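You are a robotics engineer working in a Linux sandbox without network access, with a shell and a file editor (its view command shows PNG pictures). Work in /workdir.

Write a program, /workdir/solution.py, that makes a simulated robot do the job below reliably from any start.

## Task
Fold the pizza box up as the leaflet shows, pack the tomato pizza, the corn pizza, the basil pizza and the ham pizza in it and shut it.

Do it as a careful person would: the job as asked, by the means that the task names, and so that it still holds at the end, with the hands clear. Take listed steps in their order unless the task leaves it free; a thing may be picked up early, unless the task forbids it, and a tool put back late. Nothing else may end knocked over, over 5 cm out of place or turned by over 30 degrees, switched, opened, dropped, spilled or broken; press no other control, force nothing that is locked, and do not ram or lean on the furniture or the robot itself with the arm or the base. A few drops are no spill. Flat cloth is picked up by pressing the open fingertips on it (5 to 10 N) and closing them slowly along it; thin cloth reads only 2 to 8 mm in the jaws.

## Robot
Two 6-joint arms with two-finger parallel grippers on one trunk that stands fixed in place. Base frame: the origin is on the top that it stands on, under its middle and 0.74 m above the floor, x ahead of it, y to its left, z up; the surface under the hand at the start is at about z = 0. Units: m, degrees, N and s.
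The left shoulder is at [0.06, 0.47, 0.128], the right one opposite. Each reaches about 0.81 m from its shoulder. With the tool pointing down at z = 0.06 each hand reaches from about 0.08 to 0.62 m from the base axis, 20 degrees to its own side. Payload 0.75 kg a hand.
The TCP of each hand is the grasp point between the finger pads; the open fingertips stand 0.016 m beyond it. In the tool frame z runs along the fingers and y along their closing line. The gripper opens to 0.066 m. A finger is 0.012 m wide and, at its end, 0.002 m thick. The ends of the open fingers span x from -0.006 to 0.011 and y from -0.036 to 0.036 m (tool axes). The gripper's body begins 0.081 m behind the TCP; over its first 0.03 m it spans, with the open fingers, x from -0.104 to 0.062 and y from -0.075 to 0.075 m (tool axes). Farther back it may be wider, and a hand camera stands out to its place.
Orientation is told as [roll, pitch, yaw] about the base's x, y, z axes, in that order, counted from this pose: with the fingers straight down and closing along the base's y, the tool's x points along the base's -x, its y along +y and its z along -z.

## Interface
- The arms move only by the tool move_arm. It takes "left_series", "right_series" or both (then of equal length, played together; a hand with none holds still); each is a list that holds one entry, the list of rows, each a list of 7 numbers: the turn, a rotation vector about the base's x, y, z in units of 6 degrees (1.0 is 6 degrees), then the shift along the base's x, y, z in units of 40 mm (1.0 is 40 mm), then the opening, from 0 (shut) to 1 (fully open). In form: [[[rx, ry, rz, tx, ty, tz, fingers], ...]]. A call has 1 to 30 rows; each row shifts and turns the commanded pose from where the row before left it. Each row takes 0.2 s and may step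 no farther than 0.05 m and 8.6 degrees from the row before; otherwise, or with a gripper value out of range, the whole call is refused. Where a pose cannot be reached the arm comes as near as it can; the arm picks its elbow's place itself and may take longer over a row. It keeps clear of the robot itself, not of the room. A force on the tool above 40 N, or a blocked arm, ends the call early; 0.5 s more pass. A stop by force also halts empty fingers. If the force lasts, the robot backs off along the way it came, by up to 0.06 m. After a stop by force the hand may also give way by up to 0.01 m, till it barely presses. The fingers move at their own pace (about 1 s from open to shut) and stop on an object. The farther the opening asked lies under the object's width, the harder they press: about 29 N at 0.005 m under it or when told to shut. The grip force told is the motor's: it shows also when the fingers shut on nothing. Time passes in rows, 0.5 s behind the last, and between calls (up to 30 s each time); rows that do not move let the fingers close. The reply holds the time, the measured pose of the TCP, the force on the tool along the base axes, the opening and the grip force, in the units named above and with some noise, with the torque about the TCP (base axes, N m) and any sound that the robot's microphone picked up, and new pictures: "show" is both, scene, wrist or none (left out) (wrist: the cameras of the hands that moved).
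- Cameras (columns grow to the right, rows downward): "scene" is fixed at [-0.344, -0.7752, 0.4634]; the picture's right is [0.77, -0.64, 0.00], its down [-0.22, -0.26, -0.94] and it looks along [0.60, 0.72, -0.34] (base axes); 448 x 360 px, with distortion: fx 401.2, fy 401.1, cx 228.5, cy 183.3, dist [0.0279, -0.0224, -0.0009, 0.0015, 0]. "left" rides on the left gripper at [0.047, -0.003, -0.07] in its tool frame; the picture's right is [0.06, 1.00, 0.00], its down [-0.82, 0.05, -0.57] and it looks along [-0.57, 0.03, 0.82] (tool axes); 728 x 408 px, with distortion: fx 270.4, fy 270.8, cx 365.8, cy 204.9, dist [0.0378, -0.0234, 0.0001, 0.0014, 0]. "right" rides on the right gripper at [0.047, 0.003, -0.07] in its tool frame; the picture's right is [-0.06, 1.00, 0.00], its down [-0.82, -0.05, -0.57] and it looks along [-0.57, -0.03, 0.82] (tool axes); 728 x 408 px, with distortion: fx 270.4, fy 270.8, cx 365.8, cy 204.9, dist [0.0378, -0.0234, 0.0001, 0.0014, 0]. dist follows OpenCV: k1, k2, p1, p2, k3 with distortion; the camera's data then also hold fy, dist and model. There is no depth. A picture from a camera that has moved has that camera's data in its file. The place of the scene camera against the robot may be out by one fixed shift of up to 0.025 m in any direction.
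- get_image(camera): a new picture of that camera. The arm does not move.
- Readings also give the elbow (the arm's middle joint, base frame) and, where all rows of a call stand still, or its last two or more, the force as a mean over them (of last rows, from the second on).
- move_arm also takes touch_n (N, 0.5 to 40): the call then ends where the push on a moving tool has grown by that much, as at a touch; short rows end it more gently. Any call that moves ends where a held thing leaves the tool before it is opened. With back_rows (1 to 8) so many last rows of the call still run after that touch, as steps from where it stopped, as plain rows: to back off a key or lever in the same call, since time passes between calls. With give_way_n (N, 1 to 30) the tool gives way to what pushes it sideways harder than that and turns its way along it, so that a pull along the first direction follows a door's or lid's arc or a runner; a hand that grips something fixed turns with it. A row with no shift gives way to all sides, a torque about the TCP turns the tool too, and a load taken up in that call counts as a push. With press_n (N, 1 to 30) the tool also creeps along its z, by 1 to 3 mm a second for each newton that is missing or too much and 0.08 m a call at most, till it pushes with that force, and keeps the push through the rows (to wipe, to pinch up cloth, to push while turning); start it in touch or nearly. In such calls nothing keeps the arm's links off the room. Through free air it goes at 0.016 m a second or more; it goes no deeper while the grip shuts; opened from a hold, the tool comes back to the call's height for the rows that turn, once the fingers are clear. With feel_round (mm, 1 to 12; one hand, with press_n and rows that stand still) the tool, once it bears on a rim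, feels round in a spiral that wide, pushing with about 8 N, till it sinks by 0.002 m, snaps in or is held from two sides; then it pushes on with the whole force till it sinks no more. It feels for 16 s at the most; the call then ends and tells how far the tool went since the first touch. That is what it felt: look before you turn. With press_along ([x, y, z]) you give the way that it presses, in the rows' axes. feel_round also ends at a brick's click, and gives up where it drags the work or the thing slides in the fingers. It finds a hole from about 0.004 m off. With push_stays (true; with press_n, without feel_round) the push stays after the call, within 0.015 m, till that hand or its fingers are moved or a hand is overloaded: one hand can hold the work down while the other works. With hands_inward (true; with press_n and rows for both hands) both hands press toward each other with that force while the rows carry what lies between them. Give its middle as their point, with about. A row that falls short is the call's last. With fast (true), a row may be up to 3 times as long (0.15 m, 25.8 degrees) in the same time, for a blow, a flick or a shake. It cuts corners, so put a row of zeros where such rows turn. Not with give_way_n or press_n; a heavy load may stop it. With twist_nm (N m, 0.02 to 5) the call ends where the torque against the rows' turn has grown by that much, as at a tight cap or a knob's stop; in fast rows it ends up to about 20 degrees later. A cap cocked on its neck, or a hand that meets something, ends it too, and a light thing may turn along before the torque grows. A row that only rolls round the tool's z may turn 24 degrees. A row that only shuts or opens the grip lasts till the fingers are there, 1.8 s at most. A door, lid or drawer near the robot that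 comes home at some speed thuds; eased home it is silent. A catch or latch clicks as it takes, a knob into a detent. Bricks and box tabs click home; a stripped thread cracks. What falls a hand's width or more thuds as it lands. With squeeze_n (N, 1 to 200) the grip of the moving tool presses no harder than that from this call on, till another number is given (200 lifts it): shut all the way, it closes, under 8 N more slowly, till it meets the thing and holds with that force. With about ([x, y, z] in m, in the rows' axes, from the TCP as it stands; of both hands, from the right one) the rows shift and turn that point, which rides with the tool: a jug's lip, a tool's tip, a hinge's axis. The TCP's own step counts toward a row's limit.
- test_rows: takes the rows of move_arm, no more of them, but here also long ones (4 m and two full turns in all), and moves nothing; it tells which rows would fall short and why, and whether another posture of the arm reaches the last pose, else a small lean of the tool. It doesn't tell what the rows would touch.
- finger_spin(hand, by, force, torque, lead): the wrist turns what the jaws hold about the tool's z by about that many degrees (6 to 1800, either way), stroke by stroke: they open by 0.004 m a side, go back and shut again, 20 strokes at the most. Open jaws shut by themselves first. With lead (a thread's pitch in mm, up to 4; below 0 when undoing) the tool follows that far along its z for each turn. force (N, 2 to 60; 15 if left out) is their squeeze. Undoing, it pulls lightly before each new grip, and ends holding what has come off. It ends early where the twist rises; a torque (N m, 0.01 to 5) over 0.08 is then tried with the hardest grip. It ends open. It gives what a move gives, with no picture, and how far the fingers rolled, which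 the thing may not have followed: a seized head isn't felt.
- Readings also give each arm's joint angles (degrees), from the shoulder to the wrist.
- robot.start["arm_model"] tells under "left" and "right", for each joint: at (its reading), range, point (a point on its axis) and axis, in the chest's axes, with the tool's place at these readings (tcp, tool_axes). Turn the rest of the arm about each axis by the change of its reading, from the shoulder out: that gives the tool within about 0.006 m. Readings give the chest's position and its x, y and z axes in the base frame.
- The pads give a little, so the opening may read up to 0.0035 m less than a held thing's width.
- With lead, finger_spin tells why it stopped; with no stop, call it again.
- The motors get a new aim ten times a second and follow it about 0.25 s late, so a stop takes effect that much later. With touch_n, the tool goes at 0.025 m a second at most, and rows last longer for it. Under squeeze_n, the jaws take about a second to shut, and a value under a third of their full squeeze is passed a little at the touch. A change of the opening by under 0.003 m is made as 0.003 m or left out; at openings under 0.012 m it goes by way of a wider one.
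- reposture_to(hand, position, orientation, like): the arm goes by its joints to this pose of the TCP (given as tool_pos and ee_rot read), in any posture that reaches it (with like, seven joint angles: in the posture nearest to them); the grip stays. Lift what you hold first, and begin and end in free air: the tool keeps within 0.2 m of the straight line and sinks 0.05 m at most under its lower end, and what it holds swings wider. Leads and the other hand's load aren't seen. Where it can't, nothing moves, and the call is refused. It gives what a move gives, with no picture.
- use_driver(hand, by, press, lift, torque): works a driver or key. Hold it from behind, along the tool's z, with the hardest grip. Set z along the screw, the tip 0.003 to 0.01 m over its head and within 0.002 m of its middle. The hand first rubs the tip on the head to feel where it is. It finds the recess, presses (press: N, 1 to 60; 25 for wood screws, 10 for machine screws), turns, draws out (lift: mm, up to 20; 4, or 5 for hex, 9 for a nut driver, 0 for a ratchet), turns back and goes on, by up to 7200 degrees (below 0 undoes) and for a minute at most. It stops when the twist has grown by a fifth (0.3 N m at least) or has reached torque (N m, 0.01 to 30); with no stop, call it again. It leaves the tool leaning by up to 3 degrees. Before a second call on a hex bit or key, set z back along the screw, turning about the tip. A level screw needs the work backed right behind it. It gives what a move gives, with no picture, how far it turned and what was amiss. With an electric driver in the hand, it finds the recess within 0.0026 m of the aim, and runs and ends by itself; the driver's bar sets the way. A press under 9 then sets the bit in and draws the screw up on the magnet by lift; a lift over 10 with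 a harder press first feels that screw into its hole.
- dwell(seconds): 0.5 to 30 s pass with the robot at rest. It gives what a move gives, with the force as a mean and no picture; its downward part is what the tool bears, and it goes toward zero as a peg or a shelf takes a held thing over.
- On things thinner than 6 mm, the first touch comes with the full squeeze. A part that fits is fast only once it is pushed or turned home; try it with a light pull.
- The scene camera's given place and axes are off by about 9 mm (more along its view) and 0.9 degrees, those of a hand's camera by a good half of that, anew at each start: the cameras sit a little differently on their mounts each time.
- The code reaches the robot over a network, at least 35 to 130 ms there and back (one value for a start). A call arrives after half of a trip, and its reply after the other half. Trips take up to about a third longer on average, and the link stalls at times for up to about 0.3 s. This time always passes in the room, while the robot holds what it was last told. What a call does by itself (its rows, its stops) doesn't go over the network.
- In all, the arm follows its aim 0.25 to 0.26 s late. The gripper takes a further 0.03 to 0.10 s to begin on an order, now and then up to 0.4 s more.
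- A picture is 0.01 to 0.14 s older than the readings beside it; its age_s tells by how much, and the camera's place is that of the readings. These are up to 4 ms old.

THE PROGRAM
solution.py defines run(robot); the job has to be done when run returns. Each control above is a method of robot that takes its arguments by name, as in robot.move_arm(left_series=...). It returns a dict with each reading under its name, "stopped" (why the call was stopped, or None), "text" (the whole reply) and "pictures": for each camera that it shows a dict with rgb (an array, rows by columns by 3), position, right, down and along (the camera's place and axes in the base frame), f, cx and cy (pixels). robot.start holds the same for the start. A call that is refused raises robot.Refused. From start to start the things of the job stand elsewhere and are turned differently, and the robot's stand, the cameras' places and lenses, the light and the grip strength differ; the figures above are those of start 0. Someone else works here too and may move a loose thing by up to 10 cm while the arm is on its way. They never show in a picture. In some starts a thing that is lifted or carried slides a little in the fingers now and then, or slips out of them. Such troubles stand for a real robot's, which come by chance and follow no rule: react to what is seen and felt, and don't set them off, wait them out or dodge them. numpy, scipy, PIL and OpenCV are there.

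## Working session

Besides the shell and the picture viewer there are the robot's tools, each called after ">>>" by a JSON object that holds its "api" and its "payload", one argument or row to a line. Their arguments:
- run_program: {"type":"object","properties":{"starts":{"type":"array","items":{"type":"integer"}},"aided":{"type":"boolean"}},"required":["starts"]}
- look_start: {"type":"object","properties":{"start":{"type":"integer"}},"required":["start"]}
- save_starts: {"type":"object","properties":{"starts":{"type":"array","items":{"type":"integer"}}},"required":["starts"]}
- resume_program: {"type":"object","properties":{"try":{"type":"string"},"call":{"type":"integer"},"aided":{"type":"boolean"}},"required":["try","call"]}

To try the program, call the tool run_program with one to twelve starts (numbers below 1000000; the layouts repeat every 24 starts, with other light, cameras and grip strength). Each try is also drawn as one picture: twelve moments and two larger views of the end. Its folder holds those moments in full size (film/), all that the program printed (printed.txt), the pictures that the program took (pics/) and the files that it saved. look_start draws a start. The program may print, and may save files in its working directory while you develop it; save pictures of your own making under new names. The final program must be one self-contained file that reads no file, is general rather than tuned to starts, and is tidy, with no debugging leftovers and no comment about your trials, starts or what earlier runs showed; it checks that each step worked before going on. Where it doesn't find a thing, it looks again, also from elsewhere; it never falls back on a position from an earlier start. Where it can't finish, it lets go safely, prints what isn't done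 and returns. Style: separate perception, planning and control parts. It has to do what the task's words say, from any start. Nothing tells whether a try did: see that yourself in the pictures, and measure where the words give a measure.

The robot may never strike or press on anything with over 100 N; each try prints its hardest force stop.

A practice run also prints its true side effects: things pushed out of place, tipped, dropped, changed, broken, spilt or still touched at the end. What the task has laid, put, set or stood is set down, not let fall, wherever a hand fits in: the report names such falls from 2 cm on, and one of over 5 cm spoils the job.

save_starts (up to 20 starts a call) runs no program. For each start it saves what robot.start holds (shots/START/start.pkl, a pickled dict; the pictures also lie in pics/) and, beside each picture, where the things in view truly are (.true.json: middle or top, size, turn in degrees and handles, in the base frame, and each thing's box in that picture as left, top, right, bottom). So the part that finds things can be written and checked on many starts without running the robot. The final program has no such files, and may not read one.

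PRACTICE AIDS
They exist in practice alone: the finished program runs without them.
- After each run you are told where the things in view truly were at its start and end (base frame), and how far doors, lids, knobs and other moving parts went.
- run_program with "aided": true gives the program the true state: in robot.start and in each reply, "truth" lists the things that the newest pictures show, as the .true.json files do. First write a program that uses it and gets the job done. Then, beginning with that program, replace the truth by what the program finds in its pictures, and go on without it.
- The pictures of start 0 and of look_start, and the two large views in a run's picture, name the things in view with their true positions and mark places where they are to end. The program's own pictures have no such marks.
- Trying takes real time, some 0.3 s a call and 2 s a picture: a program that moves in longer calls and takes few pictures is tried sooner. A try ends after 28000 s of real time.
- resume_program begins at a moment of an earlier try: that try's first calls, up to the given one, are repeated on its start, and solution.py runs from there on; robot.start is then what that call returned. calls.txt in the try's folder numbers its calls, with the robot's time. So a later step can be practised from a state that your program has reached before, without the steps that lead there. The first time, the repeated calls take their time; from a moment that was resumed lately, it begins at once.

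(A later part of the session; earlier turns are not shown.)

>>> {"api": "run_program", "payload": {
  "starts": [248,249,250,251,252,253,254,255,256,257],
  "aided": false
}}

```text
start 248: the program ran to its end; ended at 1553 s after 669 calls; force stops 0; side effects: none; picture: runs/122_start248/film.png
truly, at the start (base frame, m): pizza box middle [0.188, -0.023, 0.002], turned -176.0 degrees; tomato pizza middle [0.212, 0.225, 0.021], turned 90.0 degrees; pizza box inside top [0.188, -0.025, 0.003], turned -176.0 degrees; corn pizza middle [0.216, 0.319, 0.021], turned 173.0 degrees; basil pizza middle [0.113, 0.324, 0.021], turned -91.0 degrees; ham pizza middle [0.108, 0.23, 0.021], turned -6.0 degrees; pizza box left side middle [0.299, -0.015, 0.002], turned to 0.0 degrees (shut 90.0, open 0.0); pizza box left front ear middle [0.29, 0.102, 0.002], turned to -0.0 degrees (shut 90.0, open 0.0); pizza box left back ear middle [0.307, -0.131, 0.002], turned to 0.0 degrees (shut 90.0, open 0.0); pizza box front wall middle [0.179, 0.093, 0.002], turned to -0.0 degrees (shut 90.0, open 0.0); pizza box wall top middle [0.177, 0.121, 0.002], turned to -0.0 degrees (shut 90.0, open 0.0); pizza box back wall middle [0.196, -0.14, 0.002], turned to -0.0 degrees (shut 90.0, open 0.0); pizza box inner wall middle [0.175, 0.149, 0.002], turned to 0.0 degrees (shut 90.0, open 0.0); pizza box right side middle [0.076, -0.031, 0.002], turned to 0.0 degrees (shut 90.0, open 0.0); pizza box right front ear middle [0.068, 0.086, 0.002], turned to -0.0 degrees (shut 90.0, open 0.0); pizza box right back ear middle [0.085, -0.147, 0.002], turned to 0.0 degrees (shut 90.0, open 0.0)
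truly, at the end (base frame, m): pizza box middle [0.19, -0.02, 0.002], turned -180.0 degrees; tomato pizza middle [0.161, -0.06, 0.012], turned 90.0 degrees; pizza box inside top [0.19, -0.021, 0.003], turned -180.0 degrees; corn pizza middle [0.23, -0.044, 0.012], turned 1.0 degrees; basil pizza middle [0.215, 0.022, 0.012], turned -90.0 degrees; ham pizza middle [0.149, 0.013, 0.012], turned 91.0 degrees; wooden serving board middle [0.162, 0.275, 0.006], turned 87.0 degrees; pizza box back wall middle [0.191, -0.112, 0.027], turned to 89.0 degrees (shut 90.0, open 0.0); pizza box left back ear middle [0.25, -0.108, 0.027], turned to 89.5 degrees (shut 90.0, open 0.0); pizza box wall top middle [0.19, 0.069, 0.052], turned to 90.2 degrees (shut 90.0, open 0.0); pizza box front wall middle [0.19, 0.072, 0.027], turned to 89.4 degrees (shut 90.0, open 0.0); pizza box inner wall middle [0.19, 0.065, 0.027], turned to 89.0 degrees (shut 90.0, open 0.0); pizza box lid flap middle [0.19, 0.061, 0.024], turned to 86.8 degrees (shut 90.0, open 0.0); pizza box lid middle [0.19, -0.026, 0.048], turned to 93.2 degrees (shut 90.0, open 0.0); pizza box left side middle [0.277, -0.019, 0.027], turned to 89.5 degrees (shut 90.0, open 0.0); pizza box right side middle [0.104, -0.02, 0.027], turned to 89.5 degrees (shut 90.0, open 0.0)
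truly, parts that move: pizza box left side turns from 90 (shut) to 0 (open) degrees: 0 at the start, 0 to 158.2 on the way, 89.5 at the end; pizza box left front ear turns from 90 (shut) to 0 (open) degrees: -0 at the start, -69.4 to 152.5 on the way, 89.6 at the end; pizza box left back ear turns from 90 (shut) to 0 (open) degrees: 0 at the start, -69.3 to 152.8 on the way, 89.5 at the end; pizza box front wall turns from 90 (shut) to 0 (open) degrees: -0 at the start, -0.2 to 91.3 on the way, 89.4 at the end; pizza box wall top turns from 90 (shut) to 0 (open) degrees: -0 at the start, -0.8 to 94 on the way, 90.2 at the end; pizza box back wall turns from 90 (shut) to 0 (open) degrees: -0 at the start, -1.3 to 90.5 on the way, 89 at the end; pizza box inner wall turns from 90 (shut) to 0 (open) degrees: 0 at the start, -0.1 to 142.8 on the way, 89 at the end; pizza box right side turns from 90 (shut) to 0 (open) degrees: 0 at the start, 0 to 157.8 on the way, 89.5 at the end
The box is folded, holds the four pizzas and is shut.

start 249: the program ran to its end; ended at 1886 s after 791 calls; force stops 0; side effects: none; picture: runs/122_start249/film.png
truly, at the start (base frame, m): pizza box middle [0.211, 0.094, 0.002], turned 5.0 degrees; tomato pizza middle [0.128, -0.196, 0.021], turned -91.0 degrees; pizza box inside top [0.211, 0.096, 0.003], turned 5.0 degrees; corn pizza middle [0.121, -0.29, 0.021], turned -8.0 degrees; basil pizza middle [0.224, -0.298, 0.021], turned 88.0 degrees; ham pizza middle [0.231, -0.204, 0.021], turned 173.0 degrees; pizza box right lid wing middle [0.293, 0.333, 0.002], turned to 0.0 degrees (shut 90.0, open 0.0); pizza box lid flap middle [0.184, 0.428, 0.002], turned to 0.0 degrees (shut 90.0, open 0.0);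 pizza box lid middle [0.193, 0.322, 0.002], turned to 0.0 degrees (shut 90.0, open 0.0); pizza box right back ear middle [0.313, 0.219, 0.002], turned to 0.0 degrees (shut 90.0, open 0.0); leaflet middle [0.453, 0.115, 0.133], turned -86.0 degrees; pizza box back wall middle [0.202, 0.211, 0.002], turned to -0.0 degrees (shut 90.0, open 0.0); pizza box left lid wing middle [0.091, 0.317, 0.002], turned to 0.0 degrees (shut 90.0, open 0.0); wooden serving board middle [0.176, -0.247, 0.006], turned -94.0 degrees; pizza box right side middle [0.323, 0.103, 0.002], turned to 0.0 degrees (shut 90.0, open 0.0)
truly, at the end (base frame, m): wooden serving board middle [0.176, -0.247, 0.006], turned -94.0 degrees; pizza box back wall middle [0.196, 0.113, 0.027], turned to 87.5 degrees (shut 90.0, open 0.0); pizza box wall top middle [0.198, -0.068, 0.052], turned to 85.7 degrees (shut 90.0, open 0.0); leaflet middle [0.453, 0.115, 0.133], turned -86.0 degrees; pizza box front wall middle [0.198, -0.072, 0.027], turned to 89.4 degrees (shut 90.0, open 0.0); pizza box inner wall middle [0.198, -0.065, 0.027], turned to 93.4 degrees (shut 90.0, open 0.0); pizza box lid flap middle [0.198, -0.06, 0.031], turned to 87.2 degrees (shut 90.0, open 0.0); pizza box lid middle [0.197, 0.027, 0.052], turned to 92.5 degrees (shut 90.0, open 0.0); pizza box right lid wing middle [0.28, 0.025, 0.032], turned to 87.9 degrees (shut 90.0, open 0.0); pizza box right side middle [0.284, 0.021, 0.027], turned to 89.5 degrees (shut 90.0, open 0.0); pizza box left lid wing middle [0.115, 0.023, 0.032], turned to 90.6 degrees (shut 90.0, open 0.0); pizza box left side middle [0.11, 0.019, 0.027], turned to 89.5 degrees (shut 90.0, open 0.0)
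truly, parts that move: pizza box right lid wing turns from 90 (shut) to 0 (open) degrees: 0 at the start, 0 to 155.1 on the way, 87.9 at the end; pizza box lid flap turns from 90 (shut) to 0 (open) degrees: 0 at the start, 0 to 143.6 on the way, 87.2 at the end; pizza box lid turns from 90 (shut) to 0 (open) degrees: 0 at the start, -0.9 to 92.7 on the way, 92.5 at the end; pizza box right back ear turns from 90 (shut) to 0 (open) degrees: 0 at the start, -29.2 to 153.1 on the way, 89.5 at the end; pizza box back wall turns from 90 (shut) to 0 (open) degrees: -0 at the start, -0.5 to 90.5 on the way, 87.5 at the end; pizza box left lid wing turns from 90 (shut) to 0 (open) degrees: 0 at the start, 0 to 152.8 on the way, 90.6 at the end; pizza box right side turns from 90 (shut) to 0 (open) degrees: 0 at the start, 0 to 148.5 on the way, 89.5 at the end; pizza box left back ear turns from 90 (shut) to 0 (open) degrees: 0 at the start, -40.9 to 153.4 on the way, 89.4 at the end
The box is folded, holds the four pizzas and is shut.

start 250: the program ran to its end; ended at 1645 s after 718 calls; force stops 0; side effects: none; picture: runs/122_start250/film.png
truly, at the start (base frame, m): pizza box middle [0.209, -0.129, 0.002], turned 164.0 degrees; tomato pizza middle [0.251, 0.177, 0.021], turned 72.0 degrees; pizza box inside top [0.209, -0.13, 0.003], turned 164.0 degrees; corn pizza middle [0.285, 0.265, 0.021], turned 155.0 degrees; basil pizza middle [0.187, 0.303, 0.021], turned -109.0 degrees; ham pizza middle [0.154, 0.215, 0.021], turned -24.0 degrees; pizza box left lid wing middle [0.242, -0.38, 0.002], turned to 0.0 degrees (shut 90.0, open 0.0); pizza box left back ear middle [0.284, -0.272, 0.002], turned to 0.0 degrees (shut 90.0, open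 0.0); wooden serving board middle [0.219, 0.24, 0.006], turned 69.0 degrees; pizza box lid middle [0.145, -0.348, 0.002], turned to 0.0 degrees (shut 90.0, open 0.0); pizza box back wall middle [0.176, -0.241, 0.002], turned to -0.0 degrees (shut 90.0, open 0.0); pizza box left side middle [0.316, -0.16, 0.002], turned to 0.0 degrees (shut 90.0, open 0.0); pizza box right lid wing middle [0.047, -0.323, 0.002], turned to 0.0 degrees (shut 90.0, open 0.0); pizza box inner wall middle [0.257, 0.037, 0.002], turned to 0.0 degrees (shut 90.0, open 0.0); pizza box wall top middle [0.249, 0.011, 0.002], turned to -0.0 degrees (shut 90.0, open 0.0)
truly, at the end (base frame, m): pizza box middle [0.192, -0.019, 0.002], turned -179.0 degrees; tomato pizza middle [0.167, -0.059, 0.012], turned 1.0 degrees; pizza box inside top [0.192, -0.021, 0.003], turned -179.0 degrees; corn pizza middle [0.237, -0.045, 0.012], turned 1.0 degrees; basil pizza middle [0.222, 0.021, 0.012], turned -179.0 degrees; ham pizza middle [0.151, 0.008, 0.012], turned 0.0 degrees; wooden serving board middle [0.219, 0.24, 0.006], turned 69.0 degrees; pizza box left back ear middle [0.251, -0.106, 0.027], turned to 90.9 degrees (shut 90.0, open 0.0); pizza box back wall middle [0.193, -0.111, 0.027], turned to 88.9 degrees (shut 90.0, open 0.0); pizza box wall top middle [0.191, 0.069, 0.051], turned to 91.3 degrees (shut 90.0, open 0.0); pizza box right back ear middle [0.134, -0.108, 0.027], turned to 90.7 degrees (shut 90.0, open 0.0); pizza box front wall middle [0.19, 0.073, 0.027], turned to 89.4 degrees (shut 90.0, open 0.0); pizza box inner wall middle [0.191, 0.065, 0.027], turned to 87.9 degrees (shut 90.0, open 0.0); pizza box lid flap middle [0.191, 0.061, 0.025], turned to 86.8 degrees (shut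 90.0, open 0.0); pizza box lid middle [0.192, -0.025, 0.048], turned to 93.2 degrees (shut 90.0, open 0.0); pizza box left side middle [0.278, -0.018, 0.027], turned to 89.6 degrees (shut 90.0, open 0.0)
truly, parts that move: pizza box left lid wing turns from 90 (shut) to 0 (open) degrees: 0 at the start, 0 to 151.6 on the way, 87.9 at the end; pizza box left back ear turns from 90 (shut) to 0 (open) degrees: 0 at the start, -64.5 to 153.5 on the way, 90.9 at the end; pizza box lid turns from 90 (shut) to 0 (open) degrees: 0 at the start, -0.8 to 93.2 on the way, 93.2 at the end; pizza box back wall turns from 90 (shut) to 0 (open) degrees: -0 at the start, -1 to 90.5 on the way, 88.9 at the end; pizza box left side turns from 90 (shut) to 0 (open) degrees: 0 at the start, 0 to 156.7 on the way, 89.6 at the end; pizza box right lid wing turns from 90 (shut) to 0 (open) degrees: 0 at the start, 0 to 150.5 on the way, 89.2 at the end; pizza box inner wall turns from 90 (shut) to 0 (open) degrees: 0 at the start, -0.1 to 136.8 on the way, 87.9 at the end; pizza box wall top turns from 90 (shut) to 0 (open) degrees: -0 at the start, -0.1 to 94.4 on the way, 91.3 at the end
The box is folded, holds the four pizzas and is shut.

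start 251: the program ran to its end; ended at 1603 s after 708 calls; force stops 1, the hardest at 46 N; side effects: none; picture: runs/122_start251/film.png
truly, at the start (base frame, m): pizza box middle [0.158, -0.061, 0.002], turned -180.0 degrees; tomato pizza middle [0.22, 0.214, 0.021], turned 98.0 degrees; pizza box inside top [0.158, -0.062, 0.003], turned -180.0 degrees; corn pizza middle [0.212, 0.308, 0.021], turned -179.0 degrees; basil pizza middle [0.108, 0.299, 0.021], turned -83.0 degrees; ham pizza middle [0.116, 0.205, 0.021], turned 2.0 degrees; pizza box left front ear middle [0.269, 0.057, 0.002], turned to -0.0 degrees (shut 90.0, open 0.0); pizza box left side middle [0.27, -0.06, 0.002], turned to 0.0 degrees (shut 90.0, open 0.0); pizza box front wall middle [0.158, 0.056, 0.002], turned to -0.0 degrees (shut 90.0, open 0.0); pizza box wall top middle [0.158, 0.084, 0.002], turned to -0.0 degrees (shut 90.0, open 0.0); pizza box inner wall middle [0.158, 0.112, 0.002], turned to 0.0 degrees (shut 90.0, open 0.0); pizza box left back ear middle [0.27, -0.177, 0.002], turned to 0.0 degrees (shut 90.0, open 0.0); pizza box back wall middle [0.159, -0.178, 0.002], turned to -0.0 degrees (shut 90.0, open 0.0); pizza box right front ear middle [0.046, 0.056, 0.002], turned to -0.0 degrees (shut 90.0, open 0.0); pizza box right side middle [0.046, -0.061, 0.002], turned to 0.0 degrees (shut 90.0, open 0.0); wooden serving board middle [0.164, 0.257, 0.006], turned 95.0 degrees
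truly, at the end (base frame, m): pizza box middle [0.194, -0.02, 0.002], turned 179.0 degrees; tomato pizza middle [0.164, -0.061, 0.012], turned 88.0 degrees; pizza box inside top [0.194, -0.022, 0.003], turned 179.0 degrees; corn pizza middle [0.231, -0.049, 0.012], turned 89.0 degrees; basil pizza middle [0.224, 0.017, 0.012], turned -92.0 degrees; ham pizza middle [0.153, 0.008, 0.012], turned 89.0 degrees; wooden serving board middle [0.164, 0.257, 0.006], turned 95.0 degrees; pizza box left back ear middle [0.251, -0.11, 0.027], turned to 89.6 degrees (shut 90.0, open 0.0); pizza box back wall middle [0.192, -0.112, 0.027], turned to 89.5 degrees (shut 90.0, open 0.0); pizza box wall top middle [0.195, 0.068, 0.052], turned to 88.9 degrees (shut 90.0, open 0.0); pizza box right back ear middle [0.133, -0.108, 0.027], turned to 89.6 degrees (shut 90.0, open 0.0); pizza box front wall middle [0.195, 0.072, 0.027], turned to 89.4 degrees (shut 90.0, open 0.0); pizza box inner wall middle [0.195, 0.064, 0.027], turned to 90.3 degrees (shut 90.0, open 0.0); pizza box lid flap middle [0.195, 0.061, 0.024], turned to 87.5 degrees (shut 90.0, open 0.0); pizza box lid middle [0.194, -0.026, 0.048], turned to 92.7 degrees (shut 90.0, open 0.0); pizza box left lid wing middle [0.276, -0.025, 0.029], turned to 87.9 degrees (shut 90.0, open 0.0)
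truly, parts that move: pizza box left front ear turns from 90 (shut) to 0 (open) degrees: -0 at the start, -32.1 to 152.2 on the way, 89.6 at the end; pizza box left side turns from 90 (shut) to 0 (open) degrees: 0 at the start, 0 to 149.4 on the way, 89.5 at the end; pizza box front wall turns from 90 (shut) to 0 (open) degrees: -0 at the start, -0.2 to 90.6 on the way, 89.4 at the end; pizza box wall top turns from 90 (shut) to 0 (open) degrees: -0 at the start, -1 to 92.1 on the way, 88.9 at the end; pizza box inner wall turns from 90 (shut) to 0 (open) degrees: 0 at the start, -0.1 to 142.8 on the way, 90.3 at the end; pizza box left back ear turns from 90 (shut) to 0 (open) degrees: 0 at the start, -32.6 to 152.4 on the way, 89.6 at the end; pizza box back wall turns from 90 (shut) to 0 (open) degrees: -0 at the start, -0.8 to 90.5 on the way, 89.5 at the end; pizza box right front ear turns from 90 (shut) to 0 (open) degrees: -0 at the start, -69.8 to 153.1 on the way, 89.6 at the end
The box is folded, holds the four pizzas and is shut.

start 252: the program ran to its end; ended at 1618 s after 717 calls; force stops 0; side effects: none; picture: runs/122_start252/film.png
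truly, at the start (base frame, m): pizza box middle [0.195, -0.087, 0.002], turned 160.0 degrees; tomato pizza middle [0.191, 0.211, 0.021], turned 85.0 degrees; pizza box inside top [0.194, -0.088, 0.003], turned 160.0 degrees; corn pizza middle [0.205, 0.304, 0.021], turned 168.0 degrees; basil pizza middle [0.102, 0.318, 0.021], turned -96.0 degrees; ham pizza middle [0.088, 0.225, 0.021], turned -11.0 degrees; pizza box left lid wing middle [0.211, -0.339, 0.002], turned to 0.0 degrees (shut 90.0, open 0.0); pizza box left back ear middle [0.26, -0.234, 0.002], turned to 0.0 degrees (shut 90.0, open 0.0); wooden serving board middle [0.147, 0.264, 0.006], turned 82.0 degrees; pizza box lid middle [0.116, -0.301, 0.002], turned to 0.0 degrees (shut 90.0, open 0.0); pizza box left side middle [0.3, -0.125, 0.002], turned to 0.0 degrees (shut 90.0, open 0.0); pizza box back wall middle [0.155, -0.196, 0.002], turned to -0.0 degrees (shut 90.0, open 0.0)
truly, at the end (base frame, m): pizza box middle [0.195, -0.021, 0.002], turned 180.0 degrees; tomato pizza middle [0.167, -0.064, 0.012], turned 90.0 degrees; corn pizza middle [0.233, -0.047, 0.012], turned -1.0 degrees; basil pizza middle [0.219, 0.019, 0.012], turned -90.0 degrees; ham pizza middle [0.156, 0.007, 0.012], turned 89.0 degrees; wooden serving board middle [0.147, 0.264, 0.006], turned 82.0 degrees; pizza box left back ear middle [0.253, -0.109, 0.027], turned to 89.5 degrees (shut 90.0, open 0.0); pizza box back wall middle [0.195, -0.113, 0.027], turned to 89.1 degrees (shut 90.0, open 0.0); pizza box wall top middle [0.195, 0.068, 0.052], turned to 90.6 degrees (shut 90.0, open 0.0); pizza box front wall middle [0.195, 0.071, 0.027], turned to 89.4 degrees (shut 90.0, open 0.0); pizza box inner wall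 middle [0.195, 0.064, 0.027], turned to 88.6 degrees (shut 90.0, open 0.0); pizza box lid flap middle [0.195, 0.06, 0.024], turned to 86.9 degrees (shut 90.0, open 0.0); pizza box lid middle [0.195, -0.027, 0.048], turned to 93.1 degrees (shut 90.0, open 0.0); pizza box left side middle [0.282, -0.021, 0.027], turned to 89.5 degrees (shut 90.0, open 0.0); pizza box right lid wing middle [0.112, -0.024, 0.029], turned to 87.9 degrees (shut 90.0, open 0.0); pizza box right side middle [0.108, -0.021, 0.027], turned to 89.5 degrees (shut 90.0, open 0.0)
truly, parts that move: pizza box left lid wing turns from 90 (shut) to 0 (open) degrees: 0 at the start, 0 to 149.6 on the way, 88.4 at the end; pizza box left back ear turns from 90 (shut) to 0 (open) degrees: 0 at the start, -68 to 152.2 on the way, 89.5 at the end; pizza box lid turns from 90 (shut) to 0 (open) degrees: 0 at the start, -0.8 to 93.1 on the way, 93.1 at the end; pizza box left side turns from 90 (shut) to 0 (open) degrees: 0 at the start, 0 to 159.3 on the way, 89.5 at the end; pizza box back wall turns from 90 (shut) to 0 (open) degrees: -0 at the start, -1 to 90.5 on the way, 89.1 at the end; pizza box inner wall turns from 90 (shut) to 0 (open) degrees: 0 at the start, -0.1 to 137.9 on the way, 88.6 at the end; pizza box right front ear turns from 90 (shut) to 0 (open) degrees: -0 at the start, -61.7 to 152.6 on the way, 89.6 at the end; pizza box wall top turns from 90 (shut) to 0 (open) degrees: -0 at the start, -0.6 to 94 on the way, 90.6 at the end
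The box is folded, holds the four pizzas and is shut.

start 253: the program ran to its end; ended at 1622 s after 730 calls; force stops 1, the hardest at 40 N; side effects: none; picture: runs/122_start253/film.png
truly, at the start (base frame, m): pizza box middle [0.181, -0.107, 0.002], turned -174.0 degrees; tomato pizza middle [0.2, 0.217, 0.021], turned 111.0 degrees; pizza box inside top [0.182, -0.109, 0.003], turned -174.0 degrees; corn pizza middle [0.171, 0.307, 0.021], turned -166.0 degrees; basil pizza middle [0.072, 0.274, 0.021], turned -70.0 degrees; ham pizza middle [0.102, 0.185, 0.021], turned 15.0 degrees; pizza box left lid wing middle [0.306, -0.327, 0.002], turned to 0.0 degrees (shut 90.0, open 0.0); pizza box lid flap middle [0.215, -0.44, 0.002], turned to 0.0 degrees (shut 90.0, open 0.0); pizza box lid middle [0.205, -0.334, 0.002], turned to 0.0 degrees (shut 90.0, open 0.0); pizza box left back ear middle [0.304, -0.211, 0.002], turned to 0.0 degrees (shut 90.0, open 0.0); pizza box right lid wing middle [0.104, -0.348, 0.002], turned to 0.0 degrees (shut 90.0, open 0.0); wooden serving board middle [0.136, 0.246, 0.006], turned 108.0 degrees; pizza box back wall middle [0.193, -0.223, 0.002], turned to -0.0 degrees (shut 90.0, open 0.0); pizza box left side middle [0.293, -0.096, 0.002], turned to 0.0 degrees (shut 90.0, open 0.0); pizza box right back ear middle [0.082, -0.234, 0.002], turned to 0.0 degrees (shut 90.0, open 0.0)
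truly, at the end (base frame, m): pizza box middle [0.193, -0.019, 0.002], turned -180.0 degrees; tomato pizza middle [0.166, -0.056, 0.012], turned 91.0 degrees; corn pizza middle [0.234, -0.044, 0.012], turned 90.0 degrees; basil pizza middle [0.216, 0.022, 0.012], turned -90.0 degrees; ham pizza middle [0.153, 0.009, 0.012], turned 90.0 degrees; wooden serving board middle [0.136, 0.246, 0.006], turned 108.0 degrees; pizza box back wall middle [0.193, -0.111, 0.027], turned to 88.9 degrees (shut 90.0, open 0.0); pizza box left back ear middle [0.252, -0.108, 0.027], turned to 90.0 degrees (shut 90.0, open 0.0); pizza box wall top middle [0.193, 0.069, 0.052], turned to 87.9 degrees (shut 90.0, open 0.0); pizza box right back ear middle [0.134, -0.108, 0.027], turned to 90.0 degrees (shut 90.0, open 0.0); pizza box front wall middle [0.193, 0.072, 0.027], turned to 89.4 degrees (shut 90.0, open 0.0); pizza box inner wall middle [0.193, 0.065, 0.027], turned to 91.3 degrees (shut 90.0, open 0.0); pizza box lid flap middle [0.193, 0.061, 0.024], turned to 86.8 degrees (shut 90.0, open 0.0); pizza box lid middle [0.193, -0.025, 0.048], turned to 93.3 degrees (shut 90.0, open 0.0); pizza box left side middle [0.28, -0.019, 0.027], turned to 89.5 degrees (shut 90.0, open 0.0); pizza box right side middle [0.106, -0.019, 0.027], turned to 89.5 degrees (shut 90.0, open 0.0)
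truly, parts that move: pizza box left lid wing turns from 90 (shut) to 0 (open) degrees: 0 at the start, 0 to 146.8 on the way, 87.9 at the end; pizza box lid flap turns from 90 (shut) to 0 (open) degrees: 0 at the start, 0 to 135.9 on the way, 86.8 at the end; pizza box lid turns from 90 (shut) to 0 (open) degrees: 0 at the start, -0.7 to 93.3 on the way, 93.3 at the end; pizza box left back ear turns from 90 (shut) to 0 (open) degrees: 0 at the start, -68.9 to 152.9 on the way, 90 at the end; pizza box right lid wing turns from 90 (shut) to 0 (open) degrees: 0 at the start, 0 to 151.4 on the way, 87.9 at the end; pizza box back wall turns from 90 (shut) to 0 (open) degrees: -0 at the start, -1.2 to 90.5 on the way, 88.9 at the end; pizza box left side turns from 90 (shut) to 0 (open) degrees: 0 at the start, 0 to 158.1 on the way, 89.5 at the end; pizza box right back ear turns from 90 (shut) to 0 (open) degrees: 0 at the start, -70.1 to 152.6 on the way, 90 at the end
The box is folded, holds the four pizzas and is shut.

start 254: the program ran to its end; ended at 1580 s after 707 calls; force stops 0; side effects: none; picture: runs/122_start254/film.png
truly, at the start (base frame, m): pizza box middle [0.166, 0.123, 0.002], turned -1.0 degrees; tomato pizza middle [0.082, -0.191, 0.021], turned -94.0 degrees; pizza box inside top [0.166, 0.125, 0.003], turned -1.0 degrees; corn pizza middle [0.072, -0.284, 0.021], turned -11.0 degrees; basil pizza middle [0.175, -0.296, 0.021], turned 85.0 degrees; ham pizza middle [0.186, -0.203, 0.021], turned 170.0 degrees; pizza box right lid wing middle [0.269, 0.354, 0.002], turned to 0.0 degrees (shut 90.0, open 0.0); pizza box lid flap middle [0.169, 0.458, 0.002], turned to 0.0 degrees (shut 90.0, open 0.0); pizza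 box lid middle [0.168, 0.351, 0.002], turned to 0.0 degrees (shut 90.0, open 0.0); pizza box right back ear middle [0.278, 0.238, 0.002], turned to 0.0 degrees (shut 90.0, open 0.0); wooden serving board middle [0.129, -0.243, 0.006], turned -97.0 degrees; pizza box back wall middle [0.167, 0.24, 0.002], turned to -0.0 degrees (shut 90.0, open 0.0); pizza box left lid wing middle [0.066, 0.356, 0.002], turned to 0.0 degrees (shut 90.0, open 0.0); leaflet middle [0.489, 0.089, 0.133], turned -89.0 degrees; pizza box right side middle [0.277, 0.122, 0.002], turned to 0.0 degrees (shut 90.0, open 0.0)
truly, at the end (base frame, m): wooden serving board middle [0.129, -0.243, 0.006], turned -97.0 degrees; pizza box back wall middle [0.193, 0.107, 0.027], turned to 89.5 degrees (shut 90.0, open 0.0); pizza box wall top middle [0.192, -0.073, 0.052], turned to 90.9 degrees (shut 90.0, open 0.0); pizza box front wall middle [0.192, -0.076, 0.027], turned to 89.4 degrees (shut 90.0, open 0.0); pizza box inner wall middle [0.192, -0.069, 0.027], turned to 88.3 degrees (shut 90.0, open 0.0); pizza box lid middle [0.193, 0.021, 0.048], turned to 92.7 degrees (shut 90.0, open 0.0); leaflet middle [0.489, 0.089, 0.133], turned -89.0 degrees; pizza box right lid wing middle [0.275, 0.018, 0.029], turned to 88.7 degrees (shut 90.0, open 0.0); pizza box right side middle [0.279, 0.015, 0.027], turned to 89.5 degrees (shut 90.0, open 0.0); pizza box left lid wing middle [0.111, 0.019, 0.029], turned to 90.1 degrees (shut 90.0, open 0.0); pizza box left side middle [0.106, 0.016, 0.027], turned to 89.5 degrees (shut 90.0, open 0.0)
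truly, parts that move: pizza box right lid wing turns from 90 (shut) to 0 (open) degrees: 0 at the start, 0 to 150.1 on the way, 88.7 at the end; pizza box lid flap turns from 90 (shut) to 0 (open) degrees: 0 at the start, 0 to 139.6 on the way, 87.4 at the end; pizza box lid turns from 90 (shut) to 0 (open) degrees: 0 at the start, -0.8 to 92.7 on the way, 92.7 at the end; pizza box right back ear turns from 90 (shut) to 0 (open) degrees: 0 at the start, -69.3 to 153.3 on the way, 89.6 at the end; pizza box back wall turns from 90 (shut) to 0 (open) degrees: -0 at the start, -0.9 to 90.5 on the way, 89.5 at the end; pizza box left lid wing turns from 90 (shut) to 0 (open) degrees: 0 at the start, 0 to 152.7 on the way, 90.1 at the end; pizza box right side turns from 90 (shut) to 0 (open) degrees: 0 at the start, 0 to 158.3 on the way, 89.5 at the end; pizza box left back ear turns from 90 (shut) to 0 (open) degrees: 0 at the start, -69 to 152.5 on the way, 89.6 at the end
The box is folded, holds the four pizzas and is shut.

start 255: the program ran to its end; ended at 1616 s after 718 calls; force stops 0; side effects: none; picture: runs/122_start255/film.png
truly, at the start (base frame, m): pizza box middle [0.21, 0.125, 0.002], turned 0.0 degrees; tomato pizza middle [0.146, -0.195, 0.021], turned -76.0 degrees; pizza box inside top [0.21, 0.127, 0.003], turned 0.0 degrees; corn pizza middle [0.164, -0.288, 0.021], turned 7.0 degrees; basil pizza middle [0.266, -0.267, 0.021], turned 103.0 degrees; ham pizza middle [0.248, -0.175, 0.021], turned -172.0 degrees; leaflet middle [0.472, 0.074, 0.133], turned -88.0 degrees; pizza box right front ear middle [0.321, 0.007, 0.002], turned to -0.0 degrees (shut 90.0, open 0.0); pizza box right side middle [0.322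, 0.125, 0.002], turned to 0.0 degrees (shut 90.0, open 0.0); pizza box front wall middle [0.21, 0.008, 0.002], turned to -0.0 degrees (shut 90.0, open 0.0); pizza box wall top middle [0.21, -0.02, 0.002], turned to -0.0 degrees (shut 90.0, open 0.0); pizza box inner wall middle [0.21, -0.048, 0.002], turned to 0.0 degrees (shut 90.0, open 0.0); pizza box right back ear middle [0.322, 0.241, 0.002], turned to 0.0 degrees (shut 90.0, open 0.0); pizza box left front ear middle [0.098, 0.008, 0.002], turned to -0.0 degrees (shut 90.0, open 0.0); pizza box back wall middle [0.211, 0.242, 0.002], turned to -0.0 degrees (shut 90.0, open 0.0); pizza box left side middle [0.099, 0.125, 0.002], turned to 0.0 degrees (shut 90.0, open 0.0)
truly, at the end (base frame, m): wooden serving board middle [0.206, -0.231, 0.006], turned -79.0 degrees; pizza box back wall middle [0.185, 0.112, 0.027], turned to 89.9 degrees (shut 90.0, open 0.0); pizza box wall top middle [0.186, -0.068, 0.052], turned to 89.6 degrees (shut 90.0, open 0.0); pizza box front wall middle [0.186, -0.072, 0.027], turned to 89.4 degrees (shut 90.0, open 0.0); pizza box inner wall middle [0.186, -0.064, 0.027], turned to 89.6 degrees (shut 90.0, open 0.0); pizza box lid middle [0.185, 0.025, 0.048], turned to 92.3 degrees (shut 90.0, open 0.0); leaflet middle [0.472, 0.074, 0.133], turned -88.0 degrees; pizza box right lid wing middle [0.267, 0.023, 0.029], turned to 90.2 degrees (shut 90.0, open 0.0); pizza box right side middle [0.272, 0.021, 0.027], turned to 89.5 degrees (shut 90.0, open 0.0); pizza box left lid wing middle [0.103, 0.022, 0.029], turned to 87.9 degrees (shut 90.0, open 0.0); pizza box left side middle [0.099, 0.02, 0.027], turned to 89.5 degrees (shut 90.0, open 0.0)
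truly, parts that move: pizza box right front ear turns from 90 (shut) to 0 (open) degrees: -0 at the start, -58.1 to 152.8 on the way, 89.6 at the end; pizza box right side turns from 90 (shut) to 0 (open) degrees: 0 at the start, 0 to 155.5 on the way, 89.5 at the end; pizza box front wall turns from 90 (shut) to 0 (open) degrees: -0 at the start, -0.2 to 91 on the way, 89.4 at the end; pizza box wall top turns from 90 (shut) to 0 (open) degrees: -0 at the start, -1.1 to 93.2 on the way, 89.6 at the end; pizza box inner wall turns from 90 (shut) to 0 (open) degrees: 0 at the start, -0.1 to 138.8 on the way, 89.6 at the end; pizza box right back ear turns from 90 (shut) to 0 (open) degrees: 0 at the start, -58.1 to 152.7 on the way, 89.7 at the end; pizza box left front ear turns from 90 (shut) to 0 (open) degrees: -0 at the start, -69.6 to 153 on the way, 89.6 at the end; pizza box back wall turns from 90 (shut) to 0 (open) degrees: -0 at the start, -0.8 to 90.5 on the way, 89.9 at the end
The box is folded, holds the four pizzas and is shut.

start 256: the program ran to its end; ended at 1697 s after 752 calls; force stops 0; side effects: none; picture: runs/122_start256/film.png
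truly, at the start (base frame, m): pizza box middle [0.173, 0.124, 0.002], turned -19.0 degrees; tomato pizza middle [0.069, -0.206, 0.021], turned -72.0 degrees; corn pizza middle [0.094, -0.297, 0.021], turned 11.0 degrees; basil pizza middle [0.194, -0.27, 0.021], turned 107.0 degrees; ham pizza middle [0.17, -0.179, 0.021], turned -168.0 degrees; pizza box lid flap middle [0.283, 0.441, 0.002], turned to 0.0 degrees (shut 90.0, open 0.0); pizza box right lid wing middle [0.345, 0.309, 0.002], turned to 0.0 degrees (shut 90.0, open 0.0); wooden serving board middle [0.132, -0.238, 0.006], turned -75.0 degrees; pizza box lid middle [0.248, 0.34, 0.002], turned to 0.0 degrees (shut 90.0, open 0.0); pizza box left lid wing middle [0.153, 0.376, 0.002], turned to 0.0 degrees (shut 90.0, open 0.0); pizza box right back ear middle [0.317, 0.197, 0.002], turned to 0.0 degrees (shut 90.0, open 0.0); leaflet middle [0.445, 0.125, 0.133], turned -102.0 degrees; pizza box back wall middle [0.211, 0.234, 0.002], turned to -0.0 degrees (shut 90.0, open 0.0); pizza box left back ear middle [0.106, 0.271, 0.002], turned to 0.0 degrees (shut 90.0, open 0.0); pizza box right front ear middle [0.24, -0.023, 0.002], turned to -0.0 degrees (shut 90.0, open 0.0); pizza box inner wall middle [0.116, -0.039, 0.002], turned to 0.0 degrees (shut 90.0, open 0.0)
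truly, at the end (base frame, m): wooden serving board middle [0.132, -0.238, 0.006], turned -75.0 degrees; pizza box back wall middle [0.195, 0.108, 0.027], turned to 89.7 degrees (shut 90.0, open 0.0); leaflet middle [0.452, 0.122, 0.133], turned -104.0 degrees; pizza box wall top middle [0.195, -0.073, 0.052], turned to 90.1 degrees (shut 90.0, open 0.0); pizza box front wall middle [0.195, -0.076, 0.027], turned to 89.4 degrees (shut 90.0, open 0.0); pizza box inner wall middle [0.195, -0.069, 0.027], turned to 89.0 degrees (shut 90.0, open 0.0); pizza box lid middle [0.195, 0.021, 0.048], turned to 92.5 degrees (shut 90.0, open 0.0); pizza box right lid wing middle [0.277, 0.019, 0.029], turned to 87.9 degrees (shut 90.0, open 0.0); pizza box right side middle [0.281, 0.016, 0.027], turned to 89.5 degrees (shut 90.0, open 0.0); pizza box left lid wing middle [0.113, 0.019, 0.029], turned to 91.2 degrees (shut 90.0, open 0.0); pizza box left side middle [0.108, 0.016, 0.027], turned to 89.5 degrees (shut 90.0, open 0.0)
truly, parts that move: pizza box lid flap turns from 90 (shut) to 0 (open) degrees: 0 at the start, 0 to 138.5 on the way, 87.6 at the end; pizza box right lid wing turns from 90 (shut) to 0 (open) degrees: 0 at the start, 0 to 148.1 on the way, 87.9 at the end; pizza box lid turns from 90 (shut) to 0 (open) degrees: 0 at the start, -0.6 to 92.5 on the way, 92.5 at the end; pizza box left lid wing turns from 90 (shut) to 0 (open) degrees: 0 at the start, 0 to 154.1 on the way, 91.2 at the end; pizza box right back ear turns from 90 (shut) to 0 (open) degrees: 0 at the start, -27.8 to 152.9 on the way, 89.6 at the end; pizza box back wall turns from 90 (shut) to 0 (open) degrees: -0 at the start, -0.6 to 90.5 on the way, 89.7 at the end; pizza box left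 back ear turns from 90 (shut) to 0 (open) degrees: 0 at the start, -50.3 to 152.9 on the way, 89.6 at the end; pizza box right front ear turns from 90 (shut) to 0 (open) degrees: -0 at the start, -27.8 to 151.9 on the way, 89.6 at the end
The box is folded, holds the four pizzas and is shut.

start 257: the program ran to its end; ended at 1716 s after 770 calls; force stops 2, the hardest at 45 N; side effects: none; picture: runs/122_start257/film.png
truly, at the start (base frame, m): pizza box middle [0.158, 0.129, 0.002], turned -9.0 degrees; tomato pizza middle [0.147, -0.221, 0.021], turned -63.0 degrees; pizza box inside top [0.158, 0.131, 0.003], turned -9.0 degrees; corn pizza middle [0.185, -0.307, 0.021], turned 20.0 degrees; basil pizza middle [0.28, -0.265, 0.021], turned 116.0 degrees; ham pizza middle [0.243, -0.179, 0.021], turned -159.0 degrees; pizza box right front ear middle [0.251, -0.004, 0.002], turned to -0.0 degrees (shut 90.0, open 0.0); pizza box right side middle [0.269, 0.112, 0.002], turned to 0.0 degrees (shut 90.0, open 0.0); pizza box front wall middle [0.141, 0.013, 0.002], turned to -0.0 degrees (shut 90.0, open 0.0); pizza box wall top middle [0.136, -0.015, 0.002], turned to -0.0 degrees (shut 90.0, open 0.0); pizza box inner wall middle [0.132, -0.042, 0.002], turned to 0.0 degrees (shut 90.0, open 0.0); pizza box right back ear middle [0.286, 0.227, 0.002], turned to 0.0 degrees (shut 90.0, open 0.0); leaflet middle [0.436, 0.24, 0.133], turned -92.0 degrees; wooden serving board middle [0.214, -0.243, 0.006], turned -66.0 degrees; pizza box back wall middle [0.176, 0.244, 0.002], turned to -0.0 degrees (shut 90.0, open 0.0); pizza box left side middle [0.048, 0.146, 0.002], turned to 0.0 degrees (shut 90.0, open 0.0)
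truly, at the end (base frame, m): wooden serving board middle [0.214, -0.243, 0.006], turned -66.0 degrees; leaflet middle [0.442, 0.241, 0.133], turned -92.0 degrees; pizza box back wall middle [0.193, 0.116, 0.027], turned to 87.5 degrees (shut 90.0, open 0.0); pizza box wall top middle [0.193, -0.066, 0.052], turned to 87.2 degrees (shut 90.0, open 0.0); pizza box front wall middle [0.193, -0.069, 0.027], turned to 89.4 degrees (shut 90.0, open 0.0); pizza box inner wall middle [0.193, -0.062, 0.027], turned to 92.0 degrees (shut 90.0, open 0.0); pizza box lid flap middle [0.193, -0.057, 0.029], turned to 86.7 degrees (shut 90.0, open 0.0); pizza box lid middle [0.193, 0.03, 0.051], turned to 93.0 degrees (shut 90.0, open 0.0); pizza box right lid wing middle [0.275, 0.027, 0.031], turned to 88.4 degrees (shut 90.0, open 0.0); pizza box right side middle [0.279, 0.023, 0.027], turned to 89.5 degrees (shut 90.0, open 0.0); pizza box left lid wing middle [0.111, 0.027, 0.031], turned to 90.7 degrees (shut 90.0, open 0.0); pizza box left side middle [0.106, 0.023, 0.027], turned to 89.5 degrees (shut 90.0, open 0.0)
truly, parts that move: pizza box right front ear turns from 90 (shut) to 0 (open) degrees: -0 at the start, -68.8 to 153.7 on the way, 89.6 at the end; pizza box right side turns from 90 (shut) to 0 (open) degrees: 0 at the start, 0 to 158.1 on the way, 89.5 at the end; pizza box front wall turns from 90 (shut) to 0 (open) degrees: -0 at the start, -0.3 to 90.6 on the way, 89.4 at the end; pizza box wall top turns from 90 (shut) to 0 (open) degrees: -0 at the start, -1.1 to 89.9 on the way, 87.2 at the end; pizza box inner wall turns from 90 (shut) to 0 (open) degrees: 0 at the start, -0.1 to 137.6 on the way, 92 at the end; pizza box right back ear turns from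 90 (shut) to 0 (open) degrees: 0 at the start, -68.8 to 152.7 on the way, 89.5 at the end; pizza box back wall turns from 90 (shut) to 0 (open) degrees: -0 at the start, -0.9 to 90.5 on the way, 87.5 at the end; pizza box left side turns from 90 (shut) to 0 (open) degrees: 0 at the start, 0 to 149.4 on the way, 89.5 at the end
The box is folded, holds the four pizzas and is shut.
```

```bash
cd /workdir && cmp solution.py old/final_v4.py && python3 -c "
import glob,cv2,numpy as np
R=[]
for s in (249,254,255,256,257):
    p=[f for f in sorted(glob.glob(f'runs/122_start{s}/pics/*_right.png'))]
    e=cv2.resize(cv2.imread(sorted(glob.glob(f'runs/122_start{s}/film/*.png'))[-1]),(280,225))
    R.append(np.hstack([cv2.resize(cv2.imread(f),(400,225)) for f in p[-3:-1]]+[e]))
cv2.imwrite('tmp/a.png',np.vstack(R))"
```

```text
(no output)
```

View /workdir/tmp/a.png

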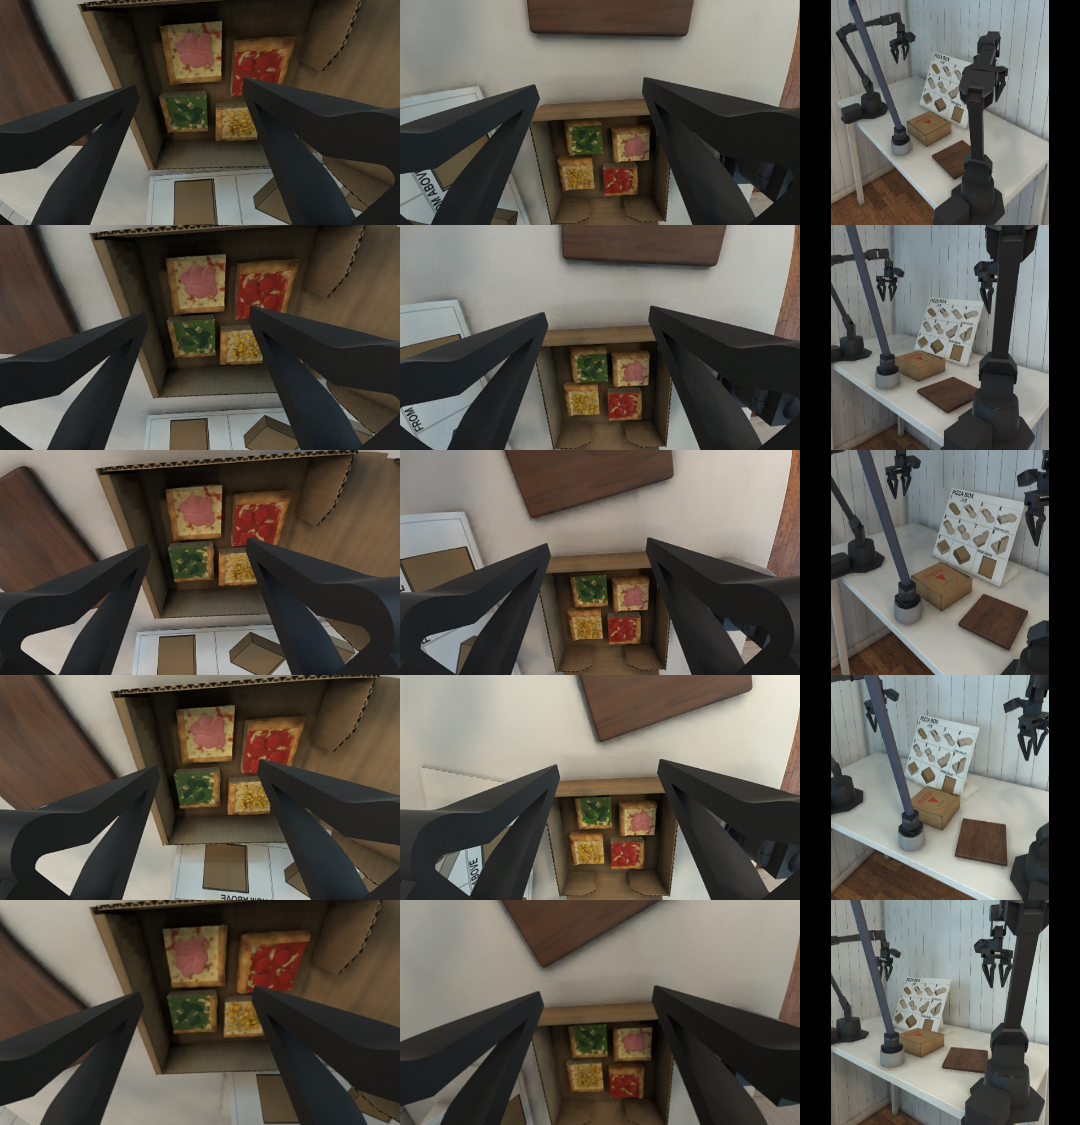

